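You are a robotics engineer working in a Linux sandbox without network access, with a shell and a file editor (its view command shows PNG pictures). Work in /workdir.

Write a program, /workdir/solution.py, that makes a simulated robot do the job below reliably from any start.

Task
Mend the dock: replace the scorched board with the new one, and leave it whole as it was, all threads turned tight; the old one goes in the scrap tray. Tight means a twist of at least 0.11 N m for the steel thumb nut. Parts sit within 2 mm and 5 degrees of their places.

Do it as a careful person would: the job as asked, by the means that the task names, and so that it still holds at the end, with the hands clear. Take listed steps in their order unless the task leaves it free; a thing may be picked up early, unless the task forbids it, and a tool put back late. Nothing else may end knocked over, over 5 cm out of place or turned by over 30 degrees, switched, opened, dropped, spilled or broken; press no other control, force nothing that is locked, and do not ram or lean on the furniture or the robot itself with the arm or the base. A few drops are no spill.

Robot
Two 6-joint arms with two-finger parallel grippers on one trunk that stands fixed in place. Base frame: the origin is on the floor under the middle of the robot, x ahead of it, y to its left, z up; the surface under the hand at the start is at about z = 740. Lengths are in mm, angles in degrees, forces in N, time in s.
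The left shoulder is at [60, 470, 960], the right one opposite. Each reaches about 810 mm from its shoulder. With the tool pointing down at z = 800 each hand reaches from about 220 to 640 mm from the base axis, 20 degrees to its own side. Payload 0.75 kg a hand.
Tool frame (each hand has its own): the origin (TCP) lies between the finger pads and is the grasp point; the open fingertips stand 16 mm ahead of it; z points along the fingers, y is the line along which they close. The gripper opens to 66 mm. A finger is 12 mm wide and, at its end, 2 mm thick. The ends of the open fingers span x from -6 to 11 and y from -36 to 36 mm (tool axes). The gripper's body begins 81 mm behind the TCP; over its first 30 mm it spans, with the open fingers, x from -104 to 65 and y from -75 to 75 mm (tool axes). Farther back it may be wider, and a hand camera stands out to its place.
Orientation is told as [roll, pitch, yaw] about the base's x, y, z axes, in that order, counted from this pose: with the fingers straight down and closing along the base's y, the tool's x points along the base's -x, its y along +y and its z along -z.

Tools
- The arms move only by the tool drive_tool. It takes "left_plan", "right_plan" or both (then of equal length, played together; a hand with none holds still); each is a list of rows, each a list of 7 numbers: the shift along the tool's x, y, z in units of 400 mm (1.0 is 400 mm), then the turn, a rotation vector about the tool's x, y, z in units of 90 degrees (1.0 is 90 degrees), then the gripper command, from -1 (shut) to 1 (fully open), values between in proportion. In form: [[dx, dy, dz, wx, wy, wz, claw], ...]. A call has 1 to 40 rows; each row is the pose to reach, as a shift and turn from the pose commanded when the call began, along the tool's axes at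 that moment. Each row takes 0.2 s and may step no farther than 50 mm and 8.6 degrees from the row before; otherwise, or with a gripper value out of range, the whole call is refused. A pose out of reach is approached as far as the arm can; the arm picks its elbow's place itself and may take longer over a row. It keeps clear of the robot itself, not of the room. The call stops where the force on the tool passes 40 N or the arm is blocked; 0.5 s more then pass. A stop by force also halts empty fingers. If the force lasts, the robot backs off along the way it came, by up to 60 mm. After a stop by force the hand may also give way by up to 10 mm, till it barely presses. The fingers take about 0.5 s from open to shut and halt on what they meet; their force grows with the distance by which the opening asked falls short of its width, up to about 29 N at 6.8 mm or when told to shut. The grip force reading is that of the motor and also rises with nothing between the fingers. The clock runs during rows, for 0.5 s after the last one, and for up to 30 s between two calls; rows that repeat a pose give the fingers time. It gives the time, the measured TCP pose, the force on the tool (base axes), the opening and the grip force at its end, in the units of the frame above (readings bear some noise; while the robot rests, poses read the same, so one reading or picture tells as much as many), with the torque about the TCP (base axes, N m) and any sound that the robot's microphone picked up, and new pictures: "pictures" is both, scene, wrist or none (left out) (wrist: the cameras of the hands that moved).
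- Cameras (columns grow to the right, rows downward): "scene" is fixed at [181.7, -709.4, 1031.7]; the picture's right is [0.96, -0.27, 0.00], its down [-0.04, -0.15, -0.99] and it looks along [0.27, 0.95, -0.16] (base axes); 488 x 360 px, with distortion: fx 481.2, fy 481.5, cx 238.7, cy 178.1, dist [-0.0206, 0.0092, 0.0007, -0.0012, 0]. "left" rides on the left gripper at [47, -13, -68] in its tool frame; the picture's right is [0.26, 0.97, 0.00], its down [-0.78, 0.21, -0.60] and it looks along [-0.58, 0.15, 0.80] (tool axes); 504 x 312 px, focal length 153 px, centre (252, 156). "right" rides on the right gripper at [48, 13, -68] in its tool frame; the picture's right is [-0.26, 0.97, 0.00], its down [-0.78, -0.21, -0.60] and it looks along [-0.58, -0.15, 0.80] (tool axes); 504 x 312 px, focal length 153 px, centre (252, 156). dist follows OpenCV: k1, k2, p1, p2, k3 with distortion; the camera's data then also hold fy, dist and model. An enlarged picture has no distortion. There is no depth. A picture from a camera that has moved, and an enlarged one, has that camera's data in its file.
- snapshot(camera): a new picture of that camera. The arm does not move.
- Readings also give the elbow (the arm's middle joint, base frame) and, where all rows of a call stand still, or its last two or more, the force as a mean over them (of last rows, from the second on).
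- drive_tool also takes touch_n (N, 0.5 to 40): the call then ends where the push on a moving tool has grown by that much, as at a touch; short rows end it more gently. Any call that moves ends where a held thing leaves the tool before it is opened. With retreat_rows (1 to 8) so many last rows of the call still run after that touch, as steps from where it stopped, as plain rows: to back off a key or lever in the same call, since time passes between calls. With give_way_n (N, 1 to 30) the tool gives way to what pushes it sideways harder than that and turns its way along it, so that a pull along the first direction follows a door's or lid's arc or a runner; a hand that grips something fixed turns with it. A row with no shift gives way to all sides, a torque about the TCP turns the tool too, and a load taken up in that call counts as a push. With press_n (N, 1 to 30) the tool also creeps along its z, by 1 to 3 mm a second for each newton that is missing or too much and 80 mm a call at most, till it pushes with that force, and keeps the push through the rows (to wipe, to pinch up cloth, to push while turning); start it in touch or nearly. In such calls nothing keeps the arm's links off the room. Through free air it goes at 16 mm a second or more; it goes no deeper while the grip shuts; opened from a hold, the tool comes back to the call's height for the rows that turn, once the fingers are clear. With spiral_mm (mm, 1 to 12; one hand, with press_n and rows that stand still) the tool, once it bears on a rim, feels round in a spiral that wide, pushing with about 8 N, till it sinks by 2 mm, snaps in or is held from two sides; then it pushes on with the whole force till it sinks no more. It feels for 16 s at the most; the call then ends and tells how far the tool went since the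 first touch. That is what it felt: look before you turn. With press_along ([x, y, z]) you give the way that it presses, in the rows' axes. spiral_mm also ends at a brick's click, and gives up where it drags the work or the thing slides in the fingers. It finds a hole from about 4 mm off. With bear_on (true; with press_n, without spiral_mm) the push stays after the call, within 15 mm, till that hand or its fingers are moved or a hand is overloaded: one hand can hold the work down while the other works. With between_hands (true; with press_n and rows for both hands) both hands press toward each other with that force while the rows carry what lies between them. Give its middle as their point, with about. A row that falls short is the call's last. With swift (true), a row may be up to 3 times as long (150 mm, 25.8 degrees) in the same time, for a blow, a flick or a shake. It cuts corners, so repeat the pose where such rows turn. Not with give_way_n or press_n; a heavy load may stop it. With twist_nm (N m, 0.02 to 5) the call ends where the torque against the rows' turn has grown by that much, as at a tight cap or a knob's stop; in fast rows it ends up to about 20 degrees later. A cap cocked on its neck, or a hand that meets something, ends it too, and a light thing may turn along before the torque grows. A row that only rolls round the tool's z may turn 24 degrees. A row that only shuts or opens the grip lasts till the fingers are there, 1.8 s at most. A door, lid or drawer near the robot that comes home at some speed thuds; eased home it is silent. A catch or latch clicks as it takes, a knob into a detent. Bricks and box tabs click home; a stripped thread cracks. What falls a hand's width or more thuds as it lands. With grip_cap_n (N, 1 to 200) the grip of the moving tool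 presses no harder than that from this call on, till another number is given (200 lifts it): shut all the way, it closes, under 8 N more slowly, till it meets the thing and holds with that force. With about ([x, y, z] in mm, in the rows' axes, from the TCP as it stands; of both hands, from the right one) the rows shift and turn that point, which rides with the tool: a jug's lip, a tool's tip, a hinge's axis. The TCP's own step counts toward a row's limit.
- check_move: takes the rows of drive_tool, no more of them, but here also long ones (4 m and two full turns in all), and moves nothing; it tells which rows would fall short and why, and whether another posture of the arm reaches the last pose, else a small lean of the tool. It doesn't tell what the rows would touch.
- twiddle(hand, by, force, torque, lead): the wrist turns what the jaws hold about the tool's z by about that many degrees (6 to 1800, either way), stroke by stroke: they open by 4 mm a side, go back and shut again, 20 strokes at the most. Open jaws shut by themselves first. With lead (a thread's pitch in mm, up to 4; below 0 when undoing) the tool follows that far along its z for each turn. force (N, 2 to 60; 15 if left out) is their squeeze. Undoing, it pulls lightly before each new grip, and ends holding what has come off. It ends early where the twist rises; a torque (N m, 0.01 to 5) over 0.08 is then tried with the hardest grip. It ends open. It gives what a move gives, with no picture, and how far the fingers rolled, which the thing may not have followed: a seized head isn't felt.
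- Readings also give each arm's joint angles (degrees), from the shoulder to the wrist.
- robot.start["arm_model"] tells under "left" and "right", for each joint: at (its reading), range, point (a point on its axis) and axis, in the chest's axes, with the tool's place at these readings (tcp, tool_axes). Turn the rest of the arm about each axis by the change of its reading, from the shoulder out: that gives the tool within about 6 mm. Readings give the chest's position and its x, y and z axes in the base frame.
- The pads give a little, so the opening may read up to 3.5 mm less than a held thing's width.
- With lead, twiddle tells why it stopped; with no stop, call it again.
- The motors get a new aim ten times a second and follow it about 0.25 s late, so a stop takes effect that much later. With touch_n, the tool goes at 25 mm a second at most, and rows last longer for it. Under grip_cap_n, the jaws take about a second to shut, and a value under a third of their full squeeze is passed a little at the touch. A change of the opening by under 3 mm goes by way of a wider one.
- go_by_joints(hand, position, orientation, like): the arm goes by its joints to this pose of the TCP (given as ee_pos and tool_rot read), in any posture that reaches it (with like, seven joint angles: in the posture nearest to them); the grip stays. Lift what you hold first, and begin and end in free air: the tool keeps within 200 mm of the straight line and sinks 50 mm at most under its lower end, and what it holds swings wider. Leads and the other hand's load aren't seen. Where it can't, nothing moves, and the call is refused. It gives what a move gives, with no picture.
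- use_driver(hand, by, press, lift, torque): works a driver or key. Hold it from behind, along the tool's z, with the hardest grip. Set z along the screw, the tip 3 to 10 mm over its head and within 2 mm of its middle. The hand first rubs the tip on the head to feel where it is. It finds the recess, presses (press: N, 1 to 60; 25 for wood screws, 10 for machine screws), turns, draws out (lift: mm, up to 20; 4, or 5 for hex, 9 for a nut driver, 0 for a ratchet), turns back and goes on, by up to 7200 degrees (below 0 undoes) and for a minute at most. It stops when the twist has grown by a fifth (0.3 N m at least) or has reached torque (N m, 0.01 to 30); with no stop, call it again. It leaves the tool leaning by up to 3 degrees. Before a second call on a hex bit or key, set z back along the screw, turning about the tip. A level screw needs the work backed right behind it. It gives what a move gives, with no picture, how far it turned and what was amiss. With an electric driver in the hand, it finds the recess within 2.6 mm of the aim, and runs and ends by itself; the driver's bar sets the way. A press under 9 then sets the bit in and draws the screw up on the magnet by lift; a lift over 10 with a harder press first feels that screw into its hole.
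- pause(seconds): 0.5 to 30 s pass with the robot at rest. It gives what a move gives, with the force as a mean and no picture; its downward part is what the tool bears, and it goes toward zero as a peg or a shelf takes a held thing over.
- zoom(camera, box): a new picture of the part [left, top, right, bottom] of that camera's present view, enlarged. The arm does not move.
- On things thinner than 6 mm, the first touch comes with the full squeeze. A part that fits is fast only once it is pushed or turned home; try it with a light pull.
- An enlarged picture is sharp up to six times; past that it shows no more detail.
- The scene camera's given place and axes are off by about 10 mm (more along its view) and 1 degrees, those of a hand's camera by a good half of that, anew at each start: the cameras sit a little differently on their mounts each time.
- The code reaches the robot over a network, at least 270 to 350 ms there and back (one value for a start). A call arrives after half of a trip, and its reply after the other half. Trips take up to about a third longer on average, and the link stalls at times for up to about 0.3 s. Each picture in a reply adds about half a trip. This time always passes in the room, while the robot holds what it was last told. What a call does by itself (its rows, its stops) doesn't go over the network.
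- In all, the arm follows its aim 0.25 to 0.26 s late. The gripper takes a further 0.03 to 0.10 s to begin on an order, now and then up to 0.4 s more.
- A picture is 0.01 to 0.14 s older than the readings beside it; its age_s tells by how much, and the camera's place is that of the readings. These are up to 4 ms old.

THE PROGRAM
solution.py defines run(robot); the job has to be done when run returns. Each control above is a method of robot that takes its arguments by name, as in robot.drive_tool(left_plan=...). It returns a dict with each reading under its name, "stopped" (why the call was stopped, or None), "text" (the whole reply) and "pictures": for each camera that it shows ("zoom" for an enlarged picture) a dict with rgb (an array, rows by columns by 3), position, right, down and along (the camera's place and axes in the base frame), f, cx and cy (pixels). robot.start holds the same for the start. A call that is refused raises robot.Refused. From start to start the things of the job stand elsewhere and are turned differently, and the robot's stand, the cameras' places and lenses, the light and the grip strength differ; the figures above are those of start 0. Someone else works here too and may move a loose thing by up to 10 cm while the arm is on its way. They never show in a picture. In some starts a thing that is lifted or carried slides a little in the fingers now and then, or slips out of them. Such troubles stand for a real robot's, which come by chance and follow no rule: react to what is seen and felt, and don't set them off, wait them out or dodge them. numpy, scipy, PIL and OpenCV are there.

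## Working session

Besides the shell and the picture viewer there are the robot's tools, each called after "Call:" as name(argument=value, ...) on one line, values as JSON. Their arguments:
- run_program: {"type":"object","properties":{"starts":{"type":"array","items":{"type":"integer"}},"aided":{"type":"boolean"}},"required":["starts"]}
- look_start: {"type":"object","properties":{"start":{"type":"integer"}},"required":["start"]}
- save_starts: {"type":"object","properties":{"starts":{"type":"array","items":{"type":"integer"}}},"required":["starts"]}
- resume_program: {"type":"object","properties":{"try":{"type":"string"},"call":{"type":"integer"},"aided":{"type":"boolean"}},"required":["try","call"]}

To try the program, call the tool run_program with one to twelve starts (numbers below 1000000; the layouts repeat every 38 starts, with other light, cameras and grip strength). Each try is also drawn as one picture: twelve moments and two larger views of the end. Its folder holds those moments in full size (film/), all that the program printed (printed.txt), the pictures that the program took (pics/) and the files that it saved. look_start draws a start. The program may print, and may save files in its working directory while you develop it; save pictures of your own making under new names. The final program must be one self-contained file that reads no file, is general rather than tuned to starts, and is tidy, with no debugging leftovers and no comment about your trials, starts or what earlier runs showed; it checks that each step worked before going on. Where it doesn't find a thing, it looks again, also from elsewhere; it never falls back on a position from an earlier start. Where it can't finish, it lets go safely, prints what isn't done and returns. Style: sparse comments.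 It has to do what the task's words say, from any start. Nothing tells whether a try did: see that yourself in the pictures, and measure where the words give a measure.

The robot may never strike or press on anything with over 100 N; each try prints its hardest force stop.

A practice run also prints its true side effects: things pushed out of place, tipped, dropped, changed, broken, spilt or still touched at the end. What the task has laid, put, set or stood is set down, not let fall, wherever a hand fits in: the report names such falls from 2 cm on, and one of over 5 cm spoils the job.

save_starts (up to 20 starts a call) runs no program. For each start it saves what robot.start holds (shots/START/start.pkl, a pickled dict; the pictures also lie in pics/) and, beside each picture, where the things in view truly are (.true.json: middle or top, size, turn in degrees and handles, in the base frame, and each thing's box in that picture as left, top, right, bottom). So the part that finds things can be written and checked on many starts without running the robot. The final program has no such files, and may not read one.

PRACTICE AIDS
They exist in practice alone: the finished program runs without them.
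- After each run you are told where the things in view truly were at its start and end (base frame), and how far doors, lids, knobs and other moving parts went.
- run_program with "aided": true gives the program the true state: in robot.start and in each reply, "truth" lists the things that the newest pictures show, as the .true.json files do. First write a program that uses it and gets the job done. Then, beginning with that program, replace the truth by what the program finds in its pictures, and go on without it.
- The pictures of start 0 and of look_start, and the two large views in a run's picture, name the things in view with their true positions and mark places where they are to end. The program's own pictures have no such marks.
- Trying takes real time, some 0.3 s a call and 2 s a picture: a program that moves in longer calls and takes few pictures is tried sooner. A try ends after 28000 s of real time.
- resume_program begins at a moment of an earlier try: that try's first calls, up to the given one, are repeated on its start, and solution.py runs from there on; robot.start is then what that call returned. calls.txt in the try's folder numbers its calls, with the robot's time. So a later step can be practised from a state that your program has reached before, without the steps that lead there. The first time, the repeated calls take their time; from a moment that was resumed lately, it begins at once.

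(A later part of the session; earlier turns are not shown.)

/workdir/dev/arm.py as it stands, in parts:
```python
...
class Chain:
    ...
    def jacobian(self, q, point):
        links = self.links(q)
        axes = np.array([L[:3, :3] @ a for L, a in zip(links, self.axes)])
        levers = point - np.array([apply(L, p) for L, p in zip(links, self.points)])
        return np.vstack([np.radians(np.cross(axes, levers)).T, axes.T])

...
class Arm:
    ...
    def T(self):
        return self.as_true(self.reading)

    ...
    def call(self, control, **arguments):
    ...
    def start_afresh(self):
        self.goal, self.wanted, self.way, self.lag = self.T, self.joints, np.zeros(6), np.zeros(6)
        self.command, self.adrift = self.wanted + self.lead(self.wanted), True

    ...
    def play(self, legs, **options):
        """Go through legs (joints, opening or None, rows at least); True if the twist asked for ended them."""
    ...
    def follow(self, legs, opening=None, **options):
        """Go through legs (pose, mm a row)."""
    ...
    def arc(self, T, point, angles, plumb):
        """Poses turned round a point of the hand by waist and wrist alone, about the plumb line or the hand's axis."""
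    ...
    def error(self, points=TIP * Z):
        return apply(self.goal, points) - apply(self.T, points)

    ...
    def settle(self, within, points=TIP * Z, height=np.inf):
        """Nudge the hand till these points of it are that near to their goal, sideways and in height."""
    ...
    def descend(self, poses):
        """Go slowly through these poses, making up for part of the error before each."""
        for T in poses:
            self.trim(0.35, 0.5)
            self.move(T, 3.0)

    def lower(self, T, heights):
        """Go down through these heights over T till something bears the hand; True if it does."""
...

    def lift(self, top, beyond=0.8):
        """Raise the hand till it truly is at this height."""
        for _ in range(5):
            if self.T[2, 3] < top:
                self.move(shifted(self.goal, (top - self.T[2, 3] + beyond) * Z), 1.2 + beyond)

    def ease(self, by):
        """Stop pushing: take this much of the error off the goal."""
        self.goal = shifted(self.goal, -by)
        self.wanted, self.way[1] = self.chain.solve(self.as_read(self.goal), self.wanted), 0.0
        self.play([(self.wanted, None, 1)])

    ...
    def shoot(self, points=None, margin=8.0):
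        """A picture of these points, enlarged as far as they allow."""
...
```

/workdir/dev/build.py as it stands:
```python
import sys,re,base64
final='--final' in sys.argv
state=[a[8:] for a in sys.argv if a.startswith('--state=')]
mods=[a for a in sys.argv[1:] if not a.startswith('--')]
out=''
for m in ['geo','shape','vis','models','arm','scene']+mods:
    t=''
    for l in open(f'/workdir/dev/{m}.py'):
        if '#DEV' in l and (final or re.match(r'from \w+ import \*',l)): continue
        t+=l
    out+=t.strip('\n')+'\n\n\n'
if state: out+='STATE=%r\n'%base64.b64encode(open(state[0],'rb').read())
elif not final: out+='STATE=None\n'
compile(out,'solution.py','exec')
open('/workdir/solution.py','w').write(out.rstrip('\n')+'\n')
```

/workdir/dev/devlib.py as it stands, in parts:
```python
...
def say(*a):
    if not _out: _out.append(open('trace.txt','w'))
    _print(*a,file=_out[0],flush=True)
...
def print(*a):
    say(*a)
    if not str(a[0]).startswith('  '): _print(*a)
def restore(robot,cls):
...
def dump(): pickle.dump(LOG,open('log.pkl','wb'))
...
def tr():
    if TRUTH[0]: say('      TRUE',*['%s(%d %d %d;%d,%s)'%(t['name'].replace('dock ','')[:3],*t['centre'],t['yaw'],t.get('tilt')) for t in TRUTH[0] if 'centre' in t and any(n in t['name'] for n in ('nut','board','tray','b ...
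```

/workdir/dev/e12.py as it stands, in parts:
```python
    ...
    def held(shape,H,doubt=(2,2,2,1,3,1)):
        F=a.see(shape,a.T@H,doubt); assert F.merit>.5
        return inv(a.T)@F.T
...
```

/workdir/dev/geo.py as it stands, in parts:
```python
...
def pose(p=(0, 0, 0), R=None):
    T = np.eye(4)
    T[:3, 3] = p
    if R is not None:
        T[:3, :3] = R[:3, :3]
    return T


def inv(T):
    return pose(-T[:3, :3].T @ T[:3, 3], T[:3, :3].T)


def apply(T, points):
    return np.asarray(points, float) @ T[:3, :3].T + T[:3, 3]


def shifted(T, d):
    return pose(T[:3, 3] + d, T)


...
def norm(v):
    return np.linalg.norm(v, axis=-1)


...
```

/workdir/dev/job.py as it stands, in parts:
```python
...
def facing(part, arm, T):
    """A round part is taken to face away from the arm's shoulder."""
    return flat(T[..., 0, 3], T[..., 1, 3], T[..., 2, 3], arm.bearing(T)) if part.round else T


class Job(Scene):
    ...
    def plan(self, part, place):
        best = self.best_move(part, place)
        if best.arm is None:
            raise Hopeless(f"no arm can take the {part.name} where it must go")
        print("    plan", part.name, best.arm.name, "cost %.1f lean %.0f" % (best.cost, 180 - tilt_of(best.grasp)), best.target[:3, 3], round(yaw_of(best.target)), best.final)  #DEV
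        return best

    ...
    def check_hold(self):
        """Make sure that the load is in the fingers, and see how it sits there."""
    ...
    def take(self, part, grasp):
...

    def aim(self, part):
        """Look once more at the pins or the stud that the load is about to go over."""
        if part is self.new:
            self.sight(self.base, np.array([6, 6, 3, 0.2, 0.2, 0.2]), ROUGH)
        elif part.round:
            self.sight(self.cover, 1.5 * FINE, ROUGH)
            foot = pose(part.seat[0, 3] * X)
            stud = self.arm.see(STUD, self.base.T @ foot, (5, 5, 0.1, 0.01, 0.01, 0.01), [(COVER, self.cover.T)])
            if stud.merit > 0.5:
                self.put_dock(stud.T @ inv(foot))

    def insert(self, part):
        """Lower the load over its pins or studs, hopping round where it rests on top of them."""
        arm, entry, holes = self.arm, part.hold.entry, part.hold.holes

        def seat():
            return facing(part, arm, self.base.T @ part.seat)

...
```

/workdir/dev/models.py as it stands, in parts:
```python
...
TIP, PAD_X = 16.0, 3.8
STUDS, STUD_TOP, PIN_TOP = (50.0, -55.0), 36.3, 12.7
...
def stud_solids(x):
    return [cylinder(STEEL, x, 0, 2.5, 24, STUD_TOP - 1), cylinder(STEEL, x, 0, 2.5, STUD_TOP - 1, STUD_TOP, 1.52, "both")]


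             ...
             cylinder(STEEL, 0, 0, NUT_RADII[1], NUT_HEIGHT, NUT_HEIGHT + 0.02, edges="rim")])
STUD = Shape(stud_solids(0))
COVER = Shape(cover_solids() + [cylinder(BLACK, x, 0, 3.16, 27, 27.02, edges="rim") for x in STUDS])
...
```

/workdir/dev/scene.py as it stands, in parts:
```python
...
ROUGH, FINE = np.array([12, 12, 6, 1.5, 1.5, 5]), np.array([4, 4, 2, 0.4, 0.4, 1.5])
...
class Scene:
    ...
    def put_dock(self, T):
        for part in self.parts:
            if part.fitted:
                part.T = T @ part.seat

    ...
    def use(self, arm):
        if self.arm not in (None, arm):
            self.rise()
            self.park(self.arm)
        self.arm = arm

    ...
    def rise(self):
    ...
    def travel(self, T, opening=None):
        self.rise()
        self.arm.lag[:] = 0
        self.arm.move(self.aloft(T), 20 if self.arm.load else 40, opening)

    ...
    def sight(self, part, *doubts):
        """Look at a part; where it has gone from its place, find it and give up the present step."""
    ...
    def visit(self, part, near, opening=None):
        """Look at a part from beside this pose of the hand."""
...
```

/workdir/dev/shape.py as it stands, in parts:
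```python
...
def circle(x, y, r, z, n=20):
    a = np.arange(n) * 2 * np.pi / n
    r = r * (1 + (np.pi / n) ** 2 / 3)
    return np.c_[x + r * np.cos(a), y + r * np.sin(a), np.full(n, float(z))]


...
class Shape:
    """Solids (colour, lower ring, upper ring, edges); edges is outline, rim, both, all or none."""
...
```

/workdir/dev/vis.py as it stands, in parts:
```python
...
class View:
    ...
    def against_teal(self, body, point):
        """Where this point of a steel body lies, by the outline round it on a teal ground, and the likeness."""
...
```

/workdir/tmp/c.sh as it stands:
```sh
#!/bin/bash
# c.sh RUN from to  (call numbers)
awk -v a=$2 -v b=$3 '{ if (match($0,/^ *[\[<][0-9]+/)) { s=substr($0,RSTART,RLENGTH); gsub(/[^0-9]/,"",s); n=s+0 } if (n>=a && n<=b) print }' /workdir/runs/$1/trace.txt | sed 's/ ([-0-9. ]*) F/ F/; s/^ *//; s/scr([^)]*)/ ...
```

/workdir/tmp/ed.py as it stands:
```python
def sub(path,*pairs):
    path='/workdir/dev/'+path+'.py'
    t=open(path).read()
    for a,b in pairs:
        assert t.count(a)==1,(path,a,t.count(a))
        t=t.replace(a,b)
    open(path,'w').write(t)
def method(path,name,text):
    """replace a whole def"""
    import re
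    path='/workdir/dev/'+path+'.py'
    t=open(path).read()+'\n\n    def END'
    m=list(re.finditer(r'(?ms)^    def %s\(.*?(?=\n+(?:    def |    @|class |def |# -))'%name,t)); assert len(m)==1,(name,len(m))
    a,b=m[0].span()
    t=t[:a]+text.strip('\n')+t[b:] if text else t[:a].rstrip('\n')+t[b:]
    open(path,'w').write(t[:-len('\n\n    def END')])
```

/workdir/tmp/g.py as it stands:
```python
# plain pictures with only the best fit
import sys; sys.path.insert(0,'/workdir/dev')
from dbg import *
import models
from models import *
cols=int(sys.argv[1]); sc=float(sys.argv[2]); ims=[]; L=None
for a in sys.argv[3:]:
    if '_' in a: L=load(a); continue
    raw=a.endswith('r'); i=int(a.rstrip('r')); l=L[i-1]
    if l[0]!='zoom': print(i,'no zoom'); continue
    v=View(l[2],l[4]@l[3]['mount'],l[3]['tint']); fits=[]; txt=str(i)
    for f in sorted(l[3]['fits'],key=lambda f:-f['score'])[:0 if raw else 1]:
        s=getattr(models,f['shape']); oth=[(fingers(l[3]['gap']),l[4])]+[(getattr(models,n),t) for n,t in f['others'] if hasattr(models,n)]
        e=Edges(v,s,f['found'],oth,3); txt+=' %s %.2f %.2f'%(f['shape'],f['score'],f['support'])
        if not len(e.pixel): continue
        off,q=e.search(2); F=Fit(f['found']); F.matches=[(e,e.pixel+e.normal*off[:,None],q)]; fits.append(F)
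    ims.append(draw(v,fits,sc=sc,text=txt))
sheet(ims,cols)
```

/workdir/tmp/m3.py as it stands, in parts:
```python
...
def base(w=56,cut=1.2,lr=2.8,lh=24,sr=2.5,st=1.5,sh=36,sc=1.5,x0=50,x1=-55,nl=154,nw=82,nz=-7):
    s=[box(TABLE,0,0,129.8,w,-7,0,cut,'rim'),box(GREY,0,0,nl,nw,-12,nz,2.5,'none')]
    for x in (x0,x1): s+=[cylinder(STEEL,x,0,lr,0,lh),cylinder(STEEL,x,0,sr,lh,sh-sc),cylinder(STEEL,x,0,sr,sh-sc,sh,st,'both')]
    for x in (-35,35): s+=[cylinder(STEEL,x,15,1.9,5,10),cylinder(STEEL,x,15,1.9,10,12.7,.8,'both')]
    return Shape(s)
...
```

View /workdir/tmp/a.png

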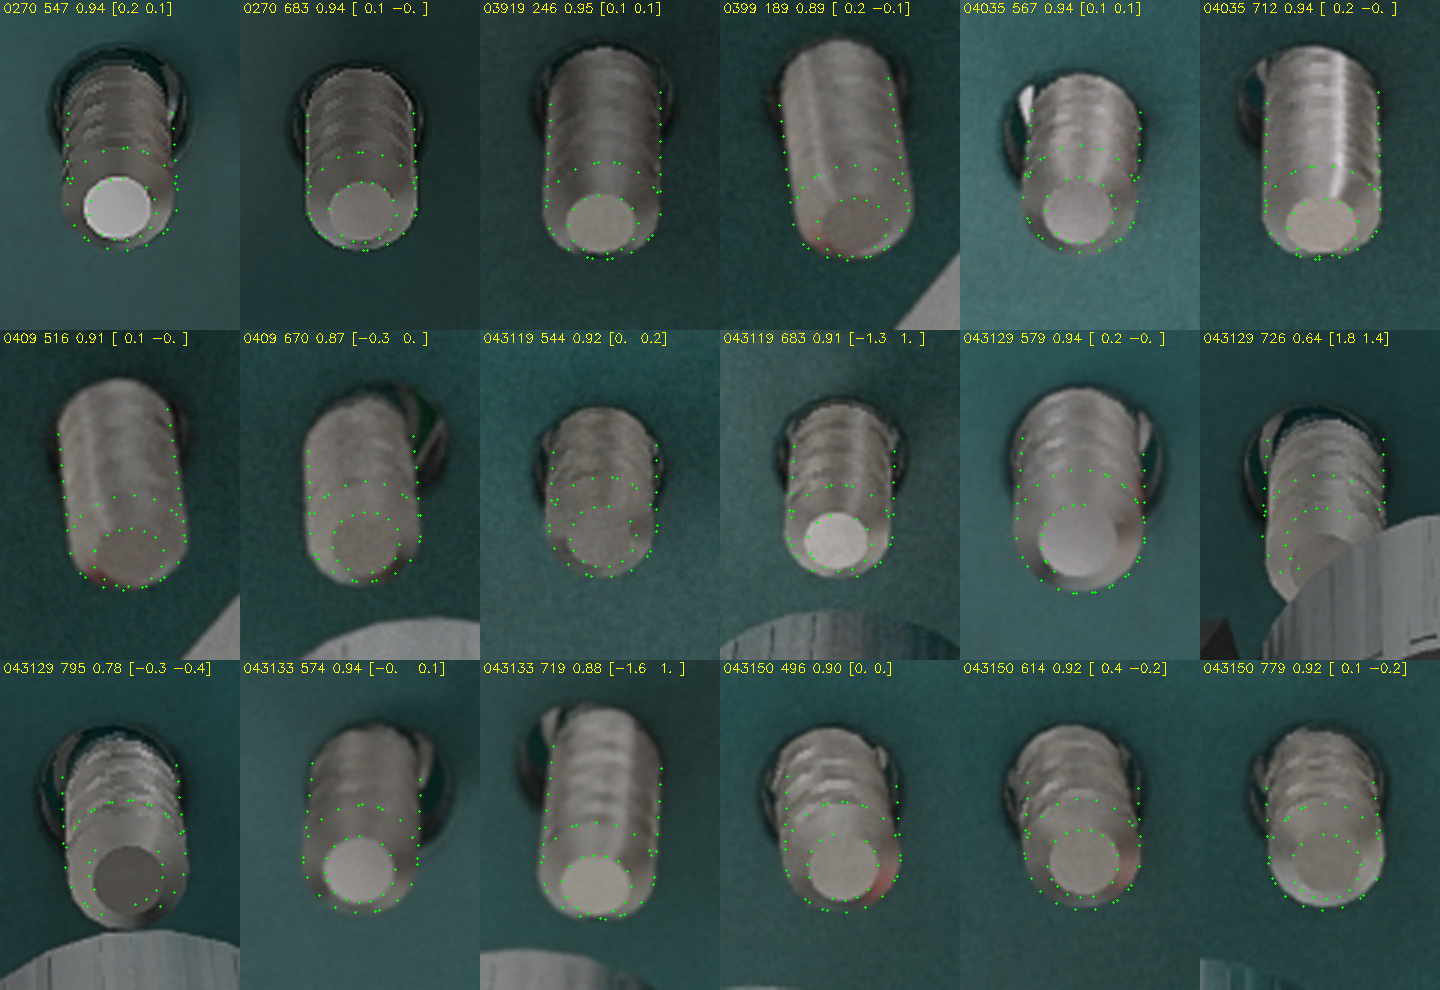

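```bash
cd /workdir; tmp/c.sh 043_start150 612 645; tmp/c.sh 043_start129 793 806
```

```text
<612> NUT 0.99 0.98 at (328.6 151.8 813.5) -49.2 tilt 0.4 moved (-0.0 -0.0 0.0) (-0.1 0.0 -0.0)
<613> FITTED_COVER 0.75 0.69 at (327.9 101.9 752.5) -90.0 tilt 0.0 moved (1.0 2.2 0.5) (0.0 0.0 -0.1)
<614> STUD 0.71 0.62 at (327.0 155.0 752.0) -90.0 tilt 0.0 moved (-0.9 -1.9 0.0) (-0.0 0.0 -0.0)
[615] 914.2 l (329.0 151.8 801.4) e(0.3 -0.9 1.1) F(0.6 -1.0 2.0) Tz -0.01 q7 7.0 gap 14.0
[616] 915.5 l (328.8 151.9 796.2) e(0.1 -0.8 -0.1) F(0.9 0.1 1.6) Tz 0.02 q7 7.6 gap 14.0
<617> NUT 0.99 0.98 at (327.0 153.0 792.8) -48.7 tilt 0.3 moved (-0.0 0.0 0.1) (-0.2 -0.1 0.0)
[618] 917.3 l (329.1 151.9 792.0) e(0.3 -0.8 -0.7) F(0.8 -0.8 1.6) Tz 0.04 q7 7.6 gap 14.0
[619] 918.4 l (328.7 152.4 791.8) e(-0.0 -0.3 -0.9) F(-0.1 -0.6 -1.1) Tz 0.01 q7 7.7 gap 14.0
[620] 919.9 l (328.5 152.7 789.8) e(-0.2 -0.0 -0.4) F(0.3 0.1 3.9) Tz 0.03 q7 7.7 gap 14.0
[621] 921.2 l (328.5 152.5 789.6) e(-0.2 -0.2 1.4) F(-1.2 0.0 5.9) Tz 0.04 q7 7.7 gap 14.0
<622> NUT 0.98 0.96 at (326.7 153.8 787.3) -48.6 tilt 0.5 moved (-0.1 0.0 0.3) (0.1 0.0 -0.0)
rests at [[-0.3, -1.1, 3.5]] [0. 0. 0.]
[623] 923.2 l (327.2 153.5 790.3) e(-1.6 0.8 -2.1) F(1.8 -3.1 -3.4) Tz -0.02 q7 7.6 gap 13.8
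[624] 924.4 l (327.6 152.6 792.2) e(-1.3 -0.1 -1.4) F(1.9 -2.8 -3.1) Tz -0.07 q7 7.5 gap 13.8
[625] 925.4 l (328.5 153.4 792.6) e(-0.3 0.7 -1.0) F(1.6 -2.1 -0.7) Tz -0.03 q7 7.5 gap 13.8
[626] 926.5 l (328.5 153.4 792.6) e(-0.3 0.7 -1.0) F(2.4 -2.4 -0.4) Tz 0.03 q7 7.5 gap 13.8
[627] 927.5 l (328.5 153.4 792.6) e(-0.3 0.7 -1.0) F(-0.4 0.4 0.1) Tz 0.04 q7 7.5 gap 13.8
[628] 928.6 l (328.6 153.3 792.7) e(-0.2 0.6 -0.9) F(-1.4 -0.2 -0.8) Tz 0.05 q7 7.5 gap 13.8
[629] 929.6 l (328.6 153.1 792.8) e(-0.2 0.5 -0.8) F(-0.3 0.3 -0.7) Tz 0.03 q7 7.5 gap 13.8
[630] 930.7 l (329.7 151.5 792.0) e(0.8 -1.2 -1.6) F(2.5 -2.1 -0.7) Tz -0.03 q7 7.7 gap 13.8
[631] 931.8 l (329.4 152.3 792.3) e(0.5 -0.4 -1.3) F(0.1 0.1 -0.7) Tz 0.01 q7 7.8 gap 13.8
[632] 932.9 l (329.4 152.3 792.4) e(0.5 -0.4 -1.2) F(-0.1 -0.3 -0.8) Tz 0.04 q7 7.8 gap 13.8
[633] 934.0 l (329.4 152.3 792.4) e(0.5 -0.4 -1.2) F(2.1 -1.6 -1.9) Tz 0.02 q7 7.8 gap 13.8
[634] 935.0 l (329.3 152.3 792.5) e(0.4 -0.4 -1.1) F(0.4 -1.1 -0.2) Tz 0.06 q7 7.8 gap 13.8
[635] 936.2 l (329.3 152.4 792.5) e(0.4 -0.3 -1.1) F(1.8 -0.8 -0.6) Tz 0.04 q7 7.8 gap 13.8
[636] 937.2 l (328.8 153.0 792.5) e(-0.1 0.3 -1.1) F(0.6 0.1 -1.3) Tz 0.03 q7 7.6 gap 13.8
[637] 938.9 l (328.3 152.5 789.8) e(-0.5 -0.2 -0.1) F(0.1 -0.2 4.4) Tz 0.07 q7 7.4 gap 13.8
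[638] 940.2 l (328.5 152.5 789.7) e(-0.3 -0.2 1.8) F(-0.7 1.8 9.3) Tz 0.02 q7 7.4 gap 13.8
<639> NUT 0.99 0.98 at (326.4 154.0 787.4) -48.9 tilt 0.4 moved (-0.1 0.0 0.1) (0.2 -0.0 -0.0)
rests at [[-0.6, -1.0, 3.6]] [0. 0. 0.]
[640] 942.4 l (327.6 152.7 790.1) e(-1.4 0.1 -2.2) F(2.0 -2.9 -3.2) Tz -0.01 q7 7.3 gap 13.8
[641] 943.5 l (327.5 153.6 791.1) e(-1.4 0.9 -2.4) F(1.4 -2.2 -2.9) Tz -0.03 q7 7.2 gap 13.8
[642] 944.5 l (328.1 153.0 791.2) e(-0.8 0.4 -2.3) F(2.8 -3.8 -2.5) Tz -0.01 q7 7.2 gap 13.8
[643] 945.6 l (328.2 153.0 791.1) e(-0.7 0.3 -2.4) F(1.9 -2.6 -0.8) Tz -0.02 q7 7.2 gap 13.8
[644] 946.8 l (328.6 153.2 791.2) e(-0.3 0.6 -2.3) F(0.8 0.0 -1.3) Tz 0.02 q7 7.6 gap 13.8
[645] 947.8 l (328.3 152.9 791.3) e(-0.6 0.2 -2.2) F(0.9 -0.6 -0.9) Tz -0.01 q7 7.5 gap 13.8
<793> NUT 0.98 0.96 at (424.5 -46.6 812.7) 49.5 tilt 0.3 moved (0.0 -0.0 -0.1) (-0.0 -0.1 0.0)
<794> FITTED_COVER 0.85 0.80 at (428.7 0.8 752.7) -94.7 tilt 0.1 moved (-1.2 -2.4 0.7) (0.1 -0.0 0.5)
<795> STUD 0.75 0.41 at (425.1 -46.0 752.0) -94.7 tilt 0.0 moved (0.5 3.1 -0.0) (-0.0 -0.0 0.0)
[796] 1183.6 r (425.2 -46.3 801.2) e(-0.7 -1.3 0.0) F(1.0 1.4 2.0) Tz 0.01 q7 0.6 gap 13.0
[797] 1184.8 r (425.3 -46.2 797.4) e(-0.6 -1.2 0.2) F(0.0 0.6 2.1) Tz 0.01 q7 0.6 gap 13.0
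[798] 1185.9 r (425.3 -45.5 795.7) e(-0.6 -0.5 -1.5) F(4.7 4.3 -1.2) Tz 0.06 q7 0.6 gap 13.0
<799> NUT 1.00 1.00 at (424.1 -46.7 791.9) 49.5 tilt 0.4 moved (-0.0 -0.0 0.1) (-0.1 -0.1 -0.0)
[800] 1187.7 r (424.2 -45.9 791.7) e(-1.7 -1.0 -1.9) F(-2.0 -3.5 0.3) Tz 0.01 q7 0.6 gap 13.0
[801] 1188.7 r (424.2 -45.8 791.2) e(-1.7 -0.9 -3.4) F(2.4 3.4 0.5) Tz 0.02 q7 0.6 gap 13.0
[802] 1189.8 r (423.8 -46.0 792.5) e(-2.1 -1.0 -3.6) F(1.1 2.0 -0.1) Tz -0.02 q7 0.6 gap 13.0
[803] 1190.8 r (423.8 -45.5 792.7) e(-2.1 -0.6 -3.4) F(-1.2 -2.6 -0.6) Tz 0.01 q7 0.6 gap 13.0
[804] 1191.9 r (425.2 -44.2 793.1) e(-0.8 0.7 -3.0) F(3.5 4.4 -1.0) Tz 0.03 q7 0.6 gap 13.0
[805] 1192.9 r (425.2 -44.2 793.2) e(-0.8 0.7 -2.9) F(3.7 3.9 -1.8) Tz -0.02 q7 0.6 gap 13.0
[806] 1194.0 r (424.5 -45.4 793.4) e(-1.4 -0.4 -2.7) F(-1.1 -1.7 -1.6) Tz -0.01 q7 0.9 gap 13.0
```

```bash
cd /workdir/tmp; cat > e.py <<'E'
from ed import *
sub('models',('''STUD = Shape(stud_solids(0))''','''STUD = Shape(stud_solids(0))'''))
sub('arm',('''    def lift(self, top''','''    def spiral(self, radii):
        """Slide the hand round on what bears it, by waist and wrist, till it sinks; True if it does."""
        middle, goal, top, used = self.wanted, self.goal, self.T[2, 3], [0, 1, 4, 5]
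        J = self.chain.jacobian(middle, apply(self.reading, TIP * Z))[np.ix_([0, 1, 2, 5], used)]
        rates = np.zeros((3, 6))
        rates[:, used] = np.linalg.inv(J)[:, :3].T
        for radius in radii:
            self.play([(middle + d @ rates, None, 1) for d in (*circle(0, 0, radius, 0, 10), radius * X, 0 * X)])
            if self.T[2, 3] < top - 1.2:
                return True
        return False

    def lift(self, top'''))
method('job','aim','''
    def aim(self, part):
        """Look once more at the pins or the stud that the load is about to go over; True if they were where expected."""
        before = self.base.T
        if part is self.new:
            self.sight(self.base, np.array([6, 6, 3, 0.2, 0.2, 0.2]), ROUGH)
        elif part.round:
            foot = before @ pose(part.seat[0, 3] * X)
            tip = apply(foot, STUD_TOP * Z)
            found, likeness = self.arm.shoot(circle(*tip[:2], 12, tip[2])).against_teal((STUD, foot), tip)
            print("    stud %.2f" % likeness, found - tip)  #DEV
            if likeness > 0.5:
                self.put_dock(shifted(before, found - tip))
            if likeness < 0.8:
                return False
        return norm((self.base.T - before)[:3, 3]) < 3
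''')
E
python3 e.py; cat > ../dev/e23.py <<'E'
from job import *  #DEV
def trials(job, part, n):
    self=job; arm, entry, holes = self.arm, part.hold.entry, part.hold.holes
    def seat(): return facing(part, arm, self.base.T @ part.seat)
    def hand(height, offset=np.zeros(3)): return shifted(seat(), offset + height * Z) @ inv(arm.held)
    def where(): return (apply(arm.T @ arm.held, holes) - apply(seat(), holes))[0].round(1)
    rng=np.random.default_rng(1)
    for k in range(n):
        self.visit(self.cover, hand(0))
        self.travel(hand(entry + 34))
        for _ in range(3):
            arm.move(hand(entry + 26), 4)
            if self.aim(part): break
        self.check_hold()
        a=rng.uniform(0,6.28); off=np.array([np.cos(a),np.sin(a),0])*(0,0,1,1,1.5,1.5,1,1,2,2,0,0)[k]
        arm.descend([hand(entry + 9,off), hand(entry + 4,off)])
        arm.settle(0.5, apply(arm.held, holes))
        arm.lower(hand(0,off), np.arange(entry + 1, -9, -2.0))
        say('TRIAL',k,off,'rests',where())
        if where()[2]>0.5*entry:
            if k%2:
                arm.call('drive_tool',**{f'{arm.name}_plan':[[0,0,0,0,0,0,-1]]*4},press_n=4,spiral_mm=4,press_along=[float(v) for v in -arm.T[2,:3]])
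                arm.start_afresh()
            else:
                if arm.spiral(np.arange(1,5,0.3)): arm.lower(arm.goal, np.arange(-2, -12, -2.0))
            say('RESULT','built-in' if k%2 else 'own',where())
        self.check_hold(); tr(); say('HELD',where())
        arm.ease(arm.error())
        arm.follow([(T,30) for T in arm.arc(arm.goal, arm.held[:3,3], np.linspace(0,45,9), True)])
        arm.lift(arm.T[2,3]+8)
        self.check_hold(); tr()
        if arm.adrift:
            self.rise()

def run(robot):
    job, done = restore(robot, Job)
    try:
        part={8:job.nuts[1],9:job.nuts[0]}[done]
        move=job.plan(part,job.base); job.use(move.arm); job.take(part,move.grasp)
        trials(job,part,12)
    finally:
        dump()
E
cd ../dev; python3 build.py devlib job e23 --state=../runs/043_start150/state_475.pkl
```

```text
(no output)
```

Call:
resume_program(try="043_start150", call=475, aided=true)

```text
start 150: the program crashed; ended at 904 s after 97 calls; force stops 0; side effects: dock nut is still touched; picture: runs/044_start150/film.png
truly, at the start (base frame, mm): new board middle [316.0, -125.0, 748.0], turned -168.0 degrees; dock cover middle [330.0, 95.0, 768.0], turned -90.0 degrees; steel thumb nut middle [330.0, 150.0, 784.0], turned -90.0 degrees; steel thumb nut middle [330.0, 45.0, 784.0], turned -90.0 degrees; scrap tray top [439.0, 197.0, 744.0], turned -76.0 degrees; scrap tray middle [439.0, 197.0, 750.0], turned -76.0 degrees; dock base middle [330.0, 95.0, 766.0], turned -90.0 degrees; dock leaflet middle [657.0, 49.0, 873.0], turned -79.0 degrees
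truly, at the end (base frame, mm): new board middle [319.0, 96.0, 768.0], turned -85.0 degrees; dock cover middle [320.0, 95.0, 771.0], turned -85.0 degrees; steel thumb nut middle [317.0, 149.0, 803.0], turned -116.0 degrees; steel thumb nut middle [265.0, 250.0, 745.0], turned -44.0 degrees; scorched board middle [439.0, 195.0, 752.0], turned -77.0 degrees; scrap tray top [439.0, 197.0, 744.0], turned -76.0 degrees; dock base middle [319.0, 96.0, 770.0], turned -85.0 degrees; scrap tray middle [439.0, 197.0, 750.0], turned -76.0 degrees; middle frame middle [440.0, -430.0, 751.0], turned -92.0 degrees; dock leaflet middle [657.0, 49.0, 873.0], turned -79.0 degrees; screen unit middle [570.0, -440.0, 746.0], turned -88.0 degrees; back shell middle [445.0, -650.0, 763.0], turned -90.0 degrees
Traceback (most recent call last):
  File "solution.py", line 1739, in run
    trials(job,part,12)
    ~~~~~~^^^^^^^^^^^^^
  File "solution.py", line 1730, in trials
    self.check_hold(); tr()
    ~~~~~~~~~~~~~~~^^
  File "solution.py", line 1333, in check_hold
    raise Failure(f"the {part.name} does not sit in the fingers")
<run_path>.Failure: the thumb nut does not sit in the fingers
```

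```bash
cd /workdir; tmp/c.sh 044_start150 491 600 330 | sed 's/new([^)]*)//; s/bas([^)]*)//'
```

```text
<491> NUT 0.89 0.82 at (327.4 270.3 808.8) -35.7 tilt 0.4 moved (0.5 -0.1 -0.0) (-0.1 -0.1 -0.0)
[492] 763.3 l (367.4 153.1 835.8) e(-0.1 0.5 -0.2) F(-3.9 4.2 -0.6) Tz 0.0 q7 2.8 gap 13.8
<493> FITTED_COVER 0.97 0.97 at (324.6 96.8 754.7) -90.2 tilt 3.7 moved (-2.1 -1.9 2.7) (-2.4 2.8 -0.2)
[494] 765.3 l (331.5 154.6 827.3) e(1.0 -0.2 1.6) F(5.1 -4.9 -1.2) Tz -0.03 q7 3.0 gap 13.8
[495] 766.6 l (330.0 154.3 818.2) e(-0.5 -0.5 0.5) F(-1.2 -0.4 1.8) Tz 0.0 q7 2.9 gap 13.8
stud 0.91 [-0.9  -0.38  0.  ]
<497> NUT 0.97 0.94 at (329.2 154.5 814.8) -48.7 tilt 0.4 moved (-0.1 0.1 0.1) (0.1 0.2 -0.0)
[498] 769.8 l (329.9 153.7 801.4) e(0.2 -0.7 0.8) F(0.4 0.0 2.4) Tz -0.01 q7 2.9 gap 13.8
[499] 771.1 l (329.6 154.3 795.7) e(-0.0 -0.1 0.1) F(1.4 -0.9 2.4) Tz 0.01 q7 2.9 gap 13.8
[500] 772.7 l (329.8 154.2 793.3) e(0.2 -0.2 0.7) F(1.2 -1.2 1.5) Tz 0.01 q7 2.9 gap 13.8
[501] 774.0 l (329.5 154.1 792.5) e(-0.1 -0.3 1.9) F(0.2 2.1 6.8) Tz 0.04 q7 2.9 gap 13.8
TRIAL 0 [-0. -0.  0.] rests [-0.1 -0.3  5.4]
[502] 777.2 l (329.1 155.0 790.1) e(-0.5 0.6 -0.5) F(-0.5 0.6 0.7) Tz -0.01 q7 2.9 gap 13.8
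[503] 778.5 l (329.0 154.9 789.0) e(-0.6 0.5 0.4) F(-0.3 1.6 5.2) Tz 0.01 q7 2.9 gap 13.8
[504] 779.8 l (329.5 155.2 788.5) e(-0.1 0.8 1.9) F(-2.0 2.7 7.5) Tz 0.0 q7 2.9 gap 14.0
RESULT own [-0.1  0.8  1.4]
<505> NUT 0.97 0.95 at (328.7 155.6 785.4) -48.7 tilt 1.4 moved (0.0 0.0 -0.1) (0.8 0.9 0.0)
TRUE  cov(332 95 770;-89,4) ste(332 150 791;-47,4) ste(265 250 745;-44,0)  
HELD [-0.1 -0.1  1.6]
[506] 781.5 l (329.5 155.1 788.5) e(0.0 0.8 -0.3) F(-1.3 2.6 -1.3) Tz 0.04 q7 3.1 gap 14.0
[507] 784.2 l (330.4 156.0 788.6) e(0.3 0.7 -0.2) F(1.5 -1.6 -0.2) Tz -0.16 q7 47.2 gap 13.8
[508] 786.0 l (329.7 156.4 796.6) e(-0.4 1.1 -1.0) F(1.6 -1.7 -2.5) Tz 0.02 q7 48.5 gap 13.8
<509> NUT 0.98 0.96 at (327.0 156.5 793.5) -2.9 tilt 1.1 moved (-1.5 0.0 0.1) (0.1 -0.2 -0.0)
TRUE  cov(332 95 770;-89,4) ste(330 150 800;-43,3) ste(265 250 745;-44,0)  
[510] 788.2 l (329.1 156.0 810.1) e(-0.9 0.8 -1.3) F(0.3 -0.5 -3.0) Tz -0.03 q7 48.5 gap 13.8
[511] 789.7 l (370.2 133.0 835.9) e(-0.4 -0.4 -0.1) F(-2.9 3.9 1.0) Tz -0.02 q7 1.9 gap 13.8
<512> FITTED_COVER 0.97 0.94 at (329.3 101.4 751.8) -90.2 tilt 1.1 moved (0.7 0.7 -0.2) (0.2 1.1 -0.0)
[513] 791.9 l (334.2 152.9 827.0) e(1.0 -0.9 1.3) F(3.7 -4.8 -1.6) Tz 0.02 q7 2.4 gap 13.8
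[514] 793.4 l (333.7 153.7 818.9) e(0.5 -0.1 1.2) F(0.4 0.1 1.4) Tz 0.0 q7 2.5 gap 13.8
stud 0.92 [-1.18 -0.46  0.  ]
<516> NUT 0.96 0.91 at (331.9 155.5 815.6) -48.3 tilt 0.6 moved (-0.1 0.2 0.1) (0.4 0.3 -0.0)
[517] 796.7 l (332.8 152.7 801.2) e(0.6 -0.5 0.6) F(0.5 0.4 1.7) Tz -0.03 q7 2.5 gap 13.8
[518] 797.9 l (332.3 152.8 795.9) e(0.1 -0.4 0.3) F(1.0 -0.2 2.4) Tz -0.02 q7 2.5 gap 13.8
[519] 799.4 l (332.5 152.8 793.4) e(0.3 -0.4 0.8) F(0.2 -0.4 5.0) Tz 0.03 q7 2.5 gap 13.8
[520] 800.6 l (332.8 152.6 793.1) e(0.7 -0.6 2.5) F(1.4 0.2 8.9) Tz 0.03 q7 2.5 gap 13.8
TRIAL 1 [ 0. -0.  0.] rests [ 0.6 -0.6  6. ]
[521] 817.9 l (329.4 154.0 787.9) e(-2.7 0.8 -2.7) F(-0.3 -0.4 4.3) Tz -0.09 q7 2.1 gap 13.6 the left tool went since the first touch: [-3.2, 1.3, -5.3]
RESULT built-in [-2.7  0.8  0.9]
<522> NUT 0.98 0.95 at (327.8 155.2 785.8) -48.9 tilt 0.6 moved (0.3 -0.3 1.1) (-0.1 -0.0 0.0)
TRUE  cov(330 95 770;-89,4) ste(331 150 791;-81,4) ste(265 250 745;-44,0)  
HELD [-2.4 -0.4  2. ]
[523] 819.6 l (329.5 154.0 787.9) e(0.1 1.0 -0.0) F(-1.2 -0.1 3.3) Tz -0.09 q7 2.1 gap 13.6
[524] 822.2 l (331.9 155.9 787.7) e(1.6 1.0 -0.2) F(-1.9 1.9 0.9) Tz -0.19 q7 46.2 gap 13.6
[525] 824.1 l (328.7 156.2 789.2) e(-1.6 1.3 -7.5) F(2.1 -4.3 -7.8) Tz -0.08 q7 47.5 gap 13.6
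[526] 825.8 l (329.0 156.9 799.0) e(-1.3 2.0 -5.0) F(-0.1 0.1 -3.9) Tz 0.05 q7 47.9 gap 13.6
<527> NUT 0.99 0.98 at (325.1 157.2 797.5) -3.3 tilt 0.5 moved (-1.4 0.0 0.2) (0.1 -0.6 -0.0)
TRUE  cov(327 95 771;-89,5) ste(328 151 803;-80,4) ste(265 250 745;-44,0)  
[528] 827.7 l (329.1 156.7 804.3) e(-1.2 1.8 -5.7) F(-0.2 -0.2 -3.2) Tz 0.02 q7 48.0 gap 13.6
[529] 828.8 l (329.5 156.6 805.1) e(0.4 -0.1 0.8) F(-0.1 0.2 0.2) Tz 0.0 q7 48.1 gap 13.6
[530] 830.1 l (328.3 157.1 808.3) e(-0.8 0.4 -1.7) F(0.9 0.2 -3.3) Tz 0.0 q7 47.9 gap 13.6
[531] 831.5 l (372.2 132.2 835.4) e(-0.6 -0.2 -0.6) F(-3.6 4.8 0.0) Tz 0.0 q7 1.1 gap 13.6
<532> FITTED_COVER 0.96 0.93 at (325.8 101.9 752.6) -90.4 tilt 1.4 moved (-4.3 1.2 0.6) (0.7 1.2 -0.2)
[533] 833.6 l (332.6 152.0 825.1) e(1.7 -0.4 0.9) F(4.8 -4.5 -3.4) Tz -0.02 q7 2.2 gap 13.6
[534] 834.9 l (331.0 151.8 816.2) e(0.2 -0.6 0.0) F(0.4 -0.8 1.8) Tz -0.03 q7 2.0 gap 13.6
stud 0.91 [-0.37 -0.51  0.  ]
<536> NUT 0.99 0.98 at (328.3 154.7 814.4) -48.4 tilt 0.4 moved (-0.1 0.1 0.1) (0.4 0.3 -0.0)
[537] 838.1 l (331.3 152.1 800.2) e(0.2 -0.5 1.2) F(0.8 -0.5 1.6) Tz 0.0 q7 1.7 gap 13.6
[538] 839.5 l (331.0 152.7 793.7) e(-0.1 0.1 -0.3) F(-0.3 -0.5 1.7) Tz 0.04 q7 1.6 gap 13.6
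[539] 841.0 l (331.1 152.3 792.0) e(-0.0 -0.3 1.0) F(0.5 0.7 5.5) Tz -0.02 q7 1.5 gap 13.6
TRIAL 2 [0.62 0.79 0.  ] rests [0.6 0.5 6.5]
[540] 844.2 l (332.0 151.9 791.0) e(0.8 -0.7 -0.0) F(2.5 -0.8 6.9) Tz 0.0 q7 1.7 gap 13.2
[541] 847.5 l (332.1 151.9 791.0) e(0.9 -0.7 -0.0) F(0.5 -1.7 6.7) Tz 0.03 q7 1.6 gap 13.2
[542] 850.8 l (332.3 151.5 790.7) e(1.1 -1.1 -0.3) F(3.4 -2.1 6.9) Tz 0.03 q7 1.3 gap 13.2
[543] 852.0 l (332.3 151.6 790.8) e(1.1 -1.0 1.8) F(-0.4 0.6 7.4) Tz -0.02 q7 1.3 gap 13.2
[544] 853.3 l (332.4 151.5 790.7) e(1.2 -1.1 3.7) F(-1.2 2.5 10.9) Tz -0.04 q7 1.3 gap 13.2
RESULT own [ 1.9 -0.3  5.1]
<545> NUT 1.00 1.00 at (330.1 154.2 788.7) -48.8 tilt 4.0 moved (0.1 0.1 -0.4) (3.1 2.8 -0.0)
TRUE  cov(327 95 771;-89,5) ste(332 149 795;-118,10) ste(265 250 745;-44,0)  
HELD [ 2.3 -0.9  4.9]
[546] 855.0 l (332.9 151.4 790.9) e(0.2 0.6 -0.0) F(-0.1 -0.8 2.4) Tz 0.02 q7 1.4 gap 13.2
[547] 857.8 l (333.8 155.0 791.2) e(-0.3 1.2 0.3) F(-1.0 1.0 0.2) Tz -0.02 q7 46.9 gap 13.2
[548] 859.6 l (333.1 155.8 797.7) e(-1.1 2.0 -2.0) F(0.5 -0.7 -3.5) Tz 0.0 q7 47.2 gap 13.2
[549] 860.9 l (332.7 155.8 799.1) e(-1.4 2.0 -2.9) F(0.5 0.2 -3.1) Tz -0.05 q7 47.3 gap 13.2
[550] 862.0 l (332.9 155.7 800.9) e(-1.3 1.9 -2.0) F(0.3 0.4 -4.3) Tz -0.01 q7 47.3 gap 13.2
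<551> NUT 0.98 0.94 at (328.4 156.0 799.2) -3.6 tilt 5.4 moved (-0.4 -0.0 0.3) (0.1 1.0 0.0)
TRUE  cov(327 95 771;-89,4) ste(331 150 805;-73,11) ste(265 250 745;-44,0)  
[552] 863.9 l (333.1 154.7 809.1) e(-1.1 0.9 -1.5) F(0.3 -1.2 -2.1) Tz -0.06 q7 47.3 gap 13.2
[553] 865.4 l (369.5 152.6 835.4) e(-1.1 0.9 -0.7) F(0.8 -0.6 -2.8) Tz -0.03 q7 -1.0 gap 13.2
<554> FITTED_COVER 0.97 0.95 at (326.7 99.2 751.6) -90.6 tilt 0.8 moved (-0.7 -1.0 -0.4) (-0.8 -0.2 -0.2)
[555] 867.7 l (330.9 151.5 824.8) e(1.2 -0.5 0.1) F(3.3 -4.2 -2.1) Tz -0.05 q7 2.0 gap 13.2
[556] 868.9 l (329.6 151.2 817.3) e(-0.1 -0.7 0.6) F(1.0 -1.1 2.2) Tz 0.02 q7 1.7 gap 13.2
stud 0.93 [ 0.3  -0.74  0.  ]
<558> NUT 0.96 0.94 at (326.0 154.2 815.0) -48.6 tilt 0.8 moved (-0.3 0.3 0.3) (0.6 0.6 -0.0)
[559] 872.3 l (331.6 149.9 799.9) e(0.3 -0.7 0.5) F(1.2 -0.7 2.6) Tz -0.01 q7 1.7 gap 13.2
[560] 873.6 l (331.0 150.6 794.0) e(-0.3 -0.0 -0.4) F(0.7 -0.8 1.5) Tz 0.0 q7 1.7 gap 13.2
[561] 875.1 l (331.2 150.9 791.8) e(-0.1 0.3 0.4) F(0.5 0.8 6.2) Tz -0.01 q7 1.7 gap 13.2
[562] 876.4 l (331.5 150.7 791.7) e(0.3 0.1 2.3) F(-1.7 1.5 9.3) Tz 0.0 q7 1.7 gap 13.2
TRIAL 3 [ 0.95 -0.32  0.  ] rests [ 1.2 -0.3  5.8]
[563] 893.5 l (326.3 152.3 787.7) e(-5.0 1.6 -1.7) F(8.4 -6.6 2.2) Tz -0.05 q7 2.4 gap 13.0 the left tool went since the first touch: [-5.3, 1.5, -4.1]
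RESULT built-in [-4.   1.3  1.8]
<564> NUT 0.99 0.97 at (323.1 155.5 786.5) -48.3 tilt 0.3 moved (-0.1 0.1 0.5) (0.1 0.1 0.0)
TRUE  cov(326 95 771;-89,4) ste(326 150 792;-116,4) ste(265 250 745;-44,0)  
HELD [-4.2  0.7  2.7]
[565] 895.2 l (325.8 152.3 787.8) e(-0.4 0.7 -0.3) F(8.6 -4.7 2.6) Tz -0.04 q7 2.5 gap 13.0
[566] 897.9 l (324.2 157.1 787.3) e(-3.7 1.9 -0.9) F(4.2 0.3 0.7) Tz -0.09 q7 54.9 gap 13.2
[567] 899.7 l (316.8 157.0 789.5) e(-11.2 1.9 -7.5) F(2.7 -2.9 -5.0) Tz -0.02 q7 55.1 gap 13.0
[568] 901.5 l (315.9 156.5 797.8) e(-12.1 1.3 -5.8) F(-0.7 0.3 -3.7) Tz -0.07 q7 55.1 gap 13.0
<569> NUT 0.38 0.31 at (310.8 156.0 796.1) -3.9 tilt 1.8 moved (-0.6 -0.8 -0.6) (-0.0 -0.8 0.0)
<570> NUT 0.53 0.42 at (313.5 155.8 796.3) -3.9 tilt 11.9 moved (2.1 -0.9 -0.6) (-0.8 -10.8 0.0)
<571> NUT 0.51 0.37 at (312.8 155.5 797.2) -3.8 tilt 10.5 moved (1.2 -1.0 0.1) (-0.9 -9.3 0.0)
<572> NUT 0.55 0.43 at (313.6 155.2 796.9) -3.9 tilt 11.7 moved (2.0 -0.9 -0.5) (-1.0 -10.6 0.0)
```

```bash
cd /workdir; grep -A1 "STATE\|rests at" runs/043_start150/trace.txt | grep "TRUE\|STATE" | cut -c1-220 | sed 's/scr([^)]*)//g' | head -24; grep TRUE runs/044_start150/trace.txt | head -2; cd dev; python3 ../tmp/g.py 2 1.3 044_start150 493 569r
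```

```text
STATE 50 1 67.5
      TRUE new(316 -125 748;-168,0) cov(330 95 768;-90,0) ste(330 150 784;-90,0) ste(330 45 784;-90,0) bas(330 95 766;-90,0) 
STATE 50 2 67.5
      TRUE new(316 -125 748;-168,0) cov(330 95 768;-90,0) ste(330 150 784;-90,0) ste(330 45 784;-90,0) bas(330 95 766;-90,0) 
STATE 179 3 279.2
      TRUE new(316 -125 748;-168,0) cov(329 96 768;-90,0) ste(330 151 784;-90,0) ste(265 250 745;-44,0) bas(329 96 766;-90,0) 
STATE 307 4 487.2
      TRUE new(316 -125 748;-168,0) cov(330 95 768;-89,0) ste(331 267 745;-34,0) ste(265 250 745;-44,0)  bas(330 95 766;-90,0)
STATE 343 5 543.7
      TRUE new(316 -125 748;-168,0) cov(294 -273 756;-89,0) ste(331 267 745;-34,0) ste(265 250 745;-44,0)  bas(329 94 769;-89,2)
STATE 384 6 601.2
      TRUE new(316 -125 748;-168,0) cov(294 -273 756;-89,0) ste(331 267 745;-34,0) ste(265 250 745;-44,0) sco(439 195 752;-77,0)  bas(328 95 769;-89,2)
STATE 430 7 665.8
      TRUE new(328 94 767;-89,2) cov(294 -273 756;-89,0) ste(331 267 745;-34,0) ste(265 250 745;-44,0) bas(328 94 769;-89,2) 
STATE 475 8 733.3
      TRUE new(330 95 767;-89,4) cov(331 95 770;-89,4) ste(331 267 745;-34,0) ste(265 250 745;-44,0) sco(439 195 752;-77,0) bas(330 95 768;-89,4) 
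STATE 574 8 857.8
      TRUE new(331 95 767;-89,4) cov(332 95 770;-89,4) ste(330 147 802;-47,3) ste(265 250 745;-44,0) bas(331 95 768;-89,4) 
STATE 760 9 1145.0
      TRUE new(330 95 765;-91,0) cov(330 95 768;-90,0) ste(330 150 784;-73,0) ste(265 250 745;-44,0) bas(330 95 766;-91,0) 
STATE 880 10 1344.0
      TRUE new(330 95 765;-91,0) cov(330 94 768;-90,0) ste(331 150 784;-73,0) ste(329 45 784;-76,0) bas(330 95 766;-91,0) 
      TRUE new(331 95 767;-89,4) cov(332 95 770;-89,4) ste(332 150 791;-47,4) ste(265 250 745;-44,0) bas(331 95 768;-89,4) scr(439 197 750;-76,0)
      TRUE new(331 95 767;-88,4) cov(332 95 770;-89,4) ste(330 150 800;-43,3) ste(265 250 745;-44,0) bas(331 95 768;-89,4) scr(439 197 750;-76,0)
```

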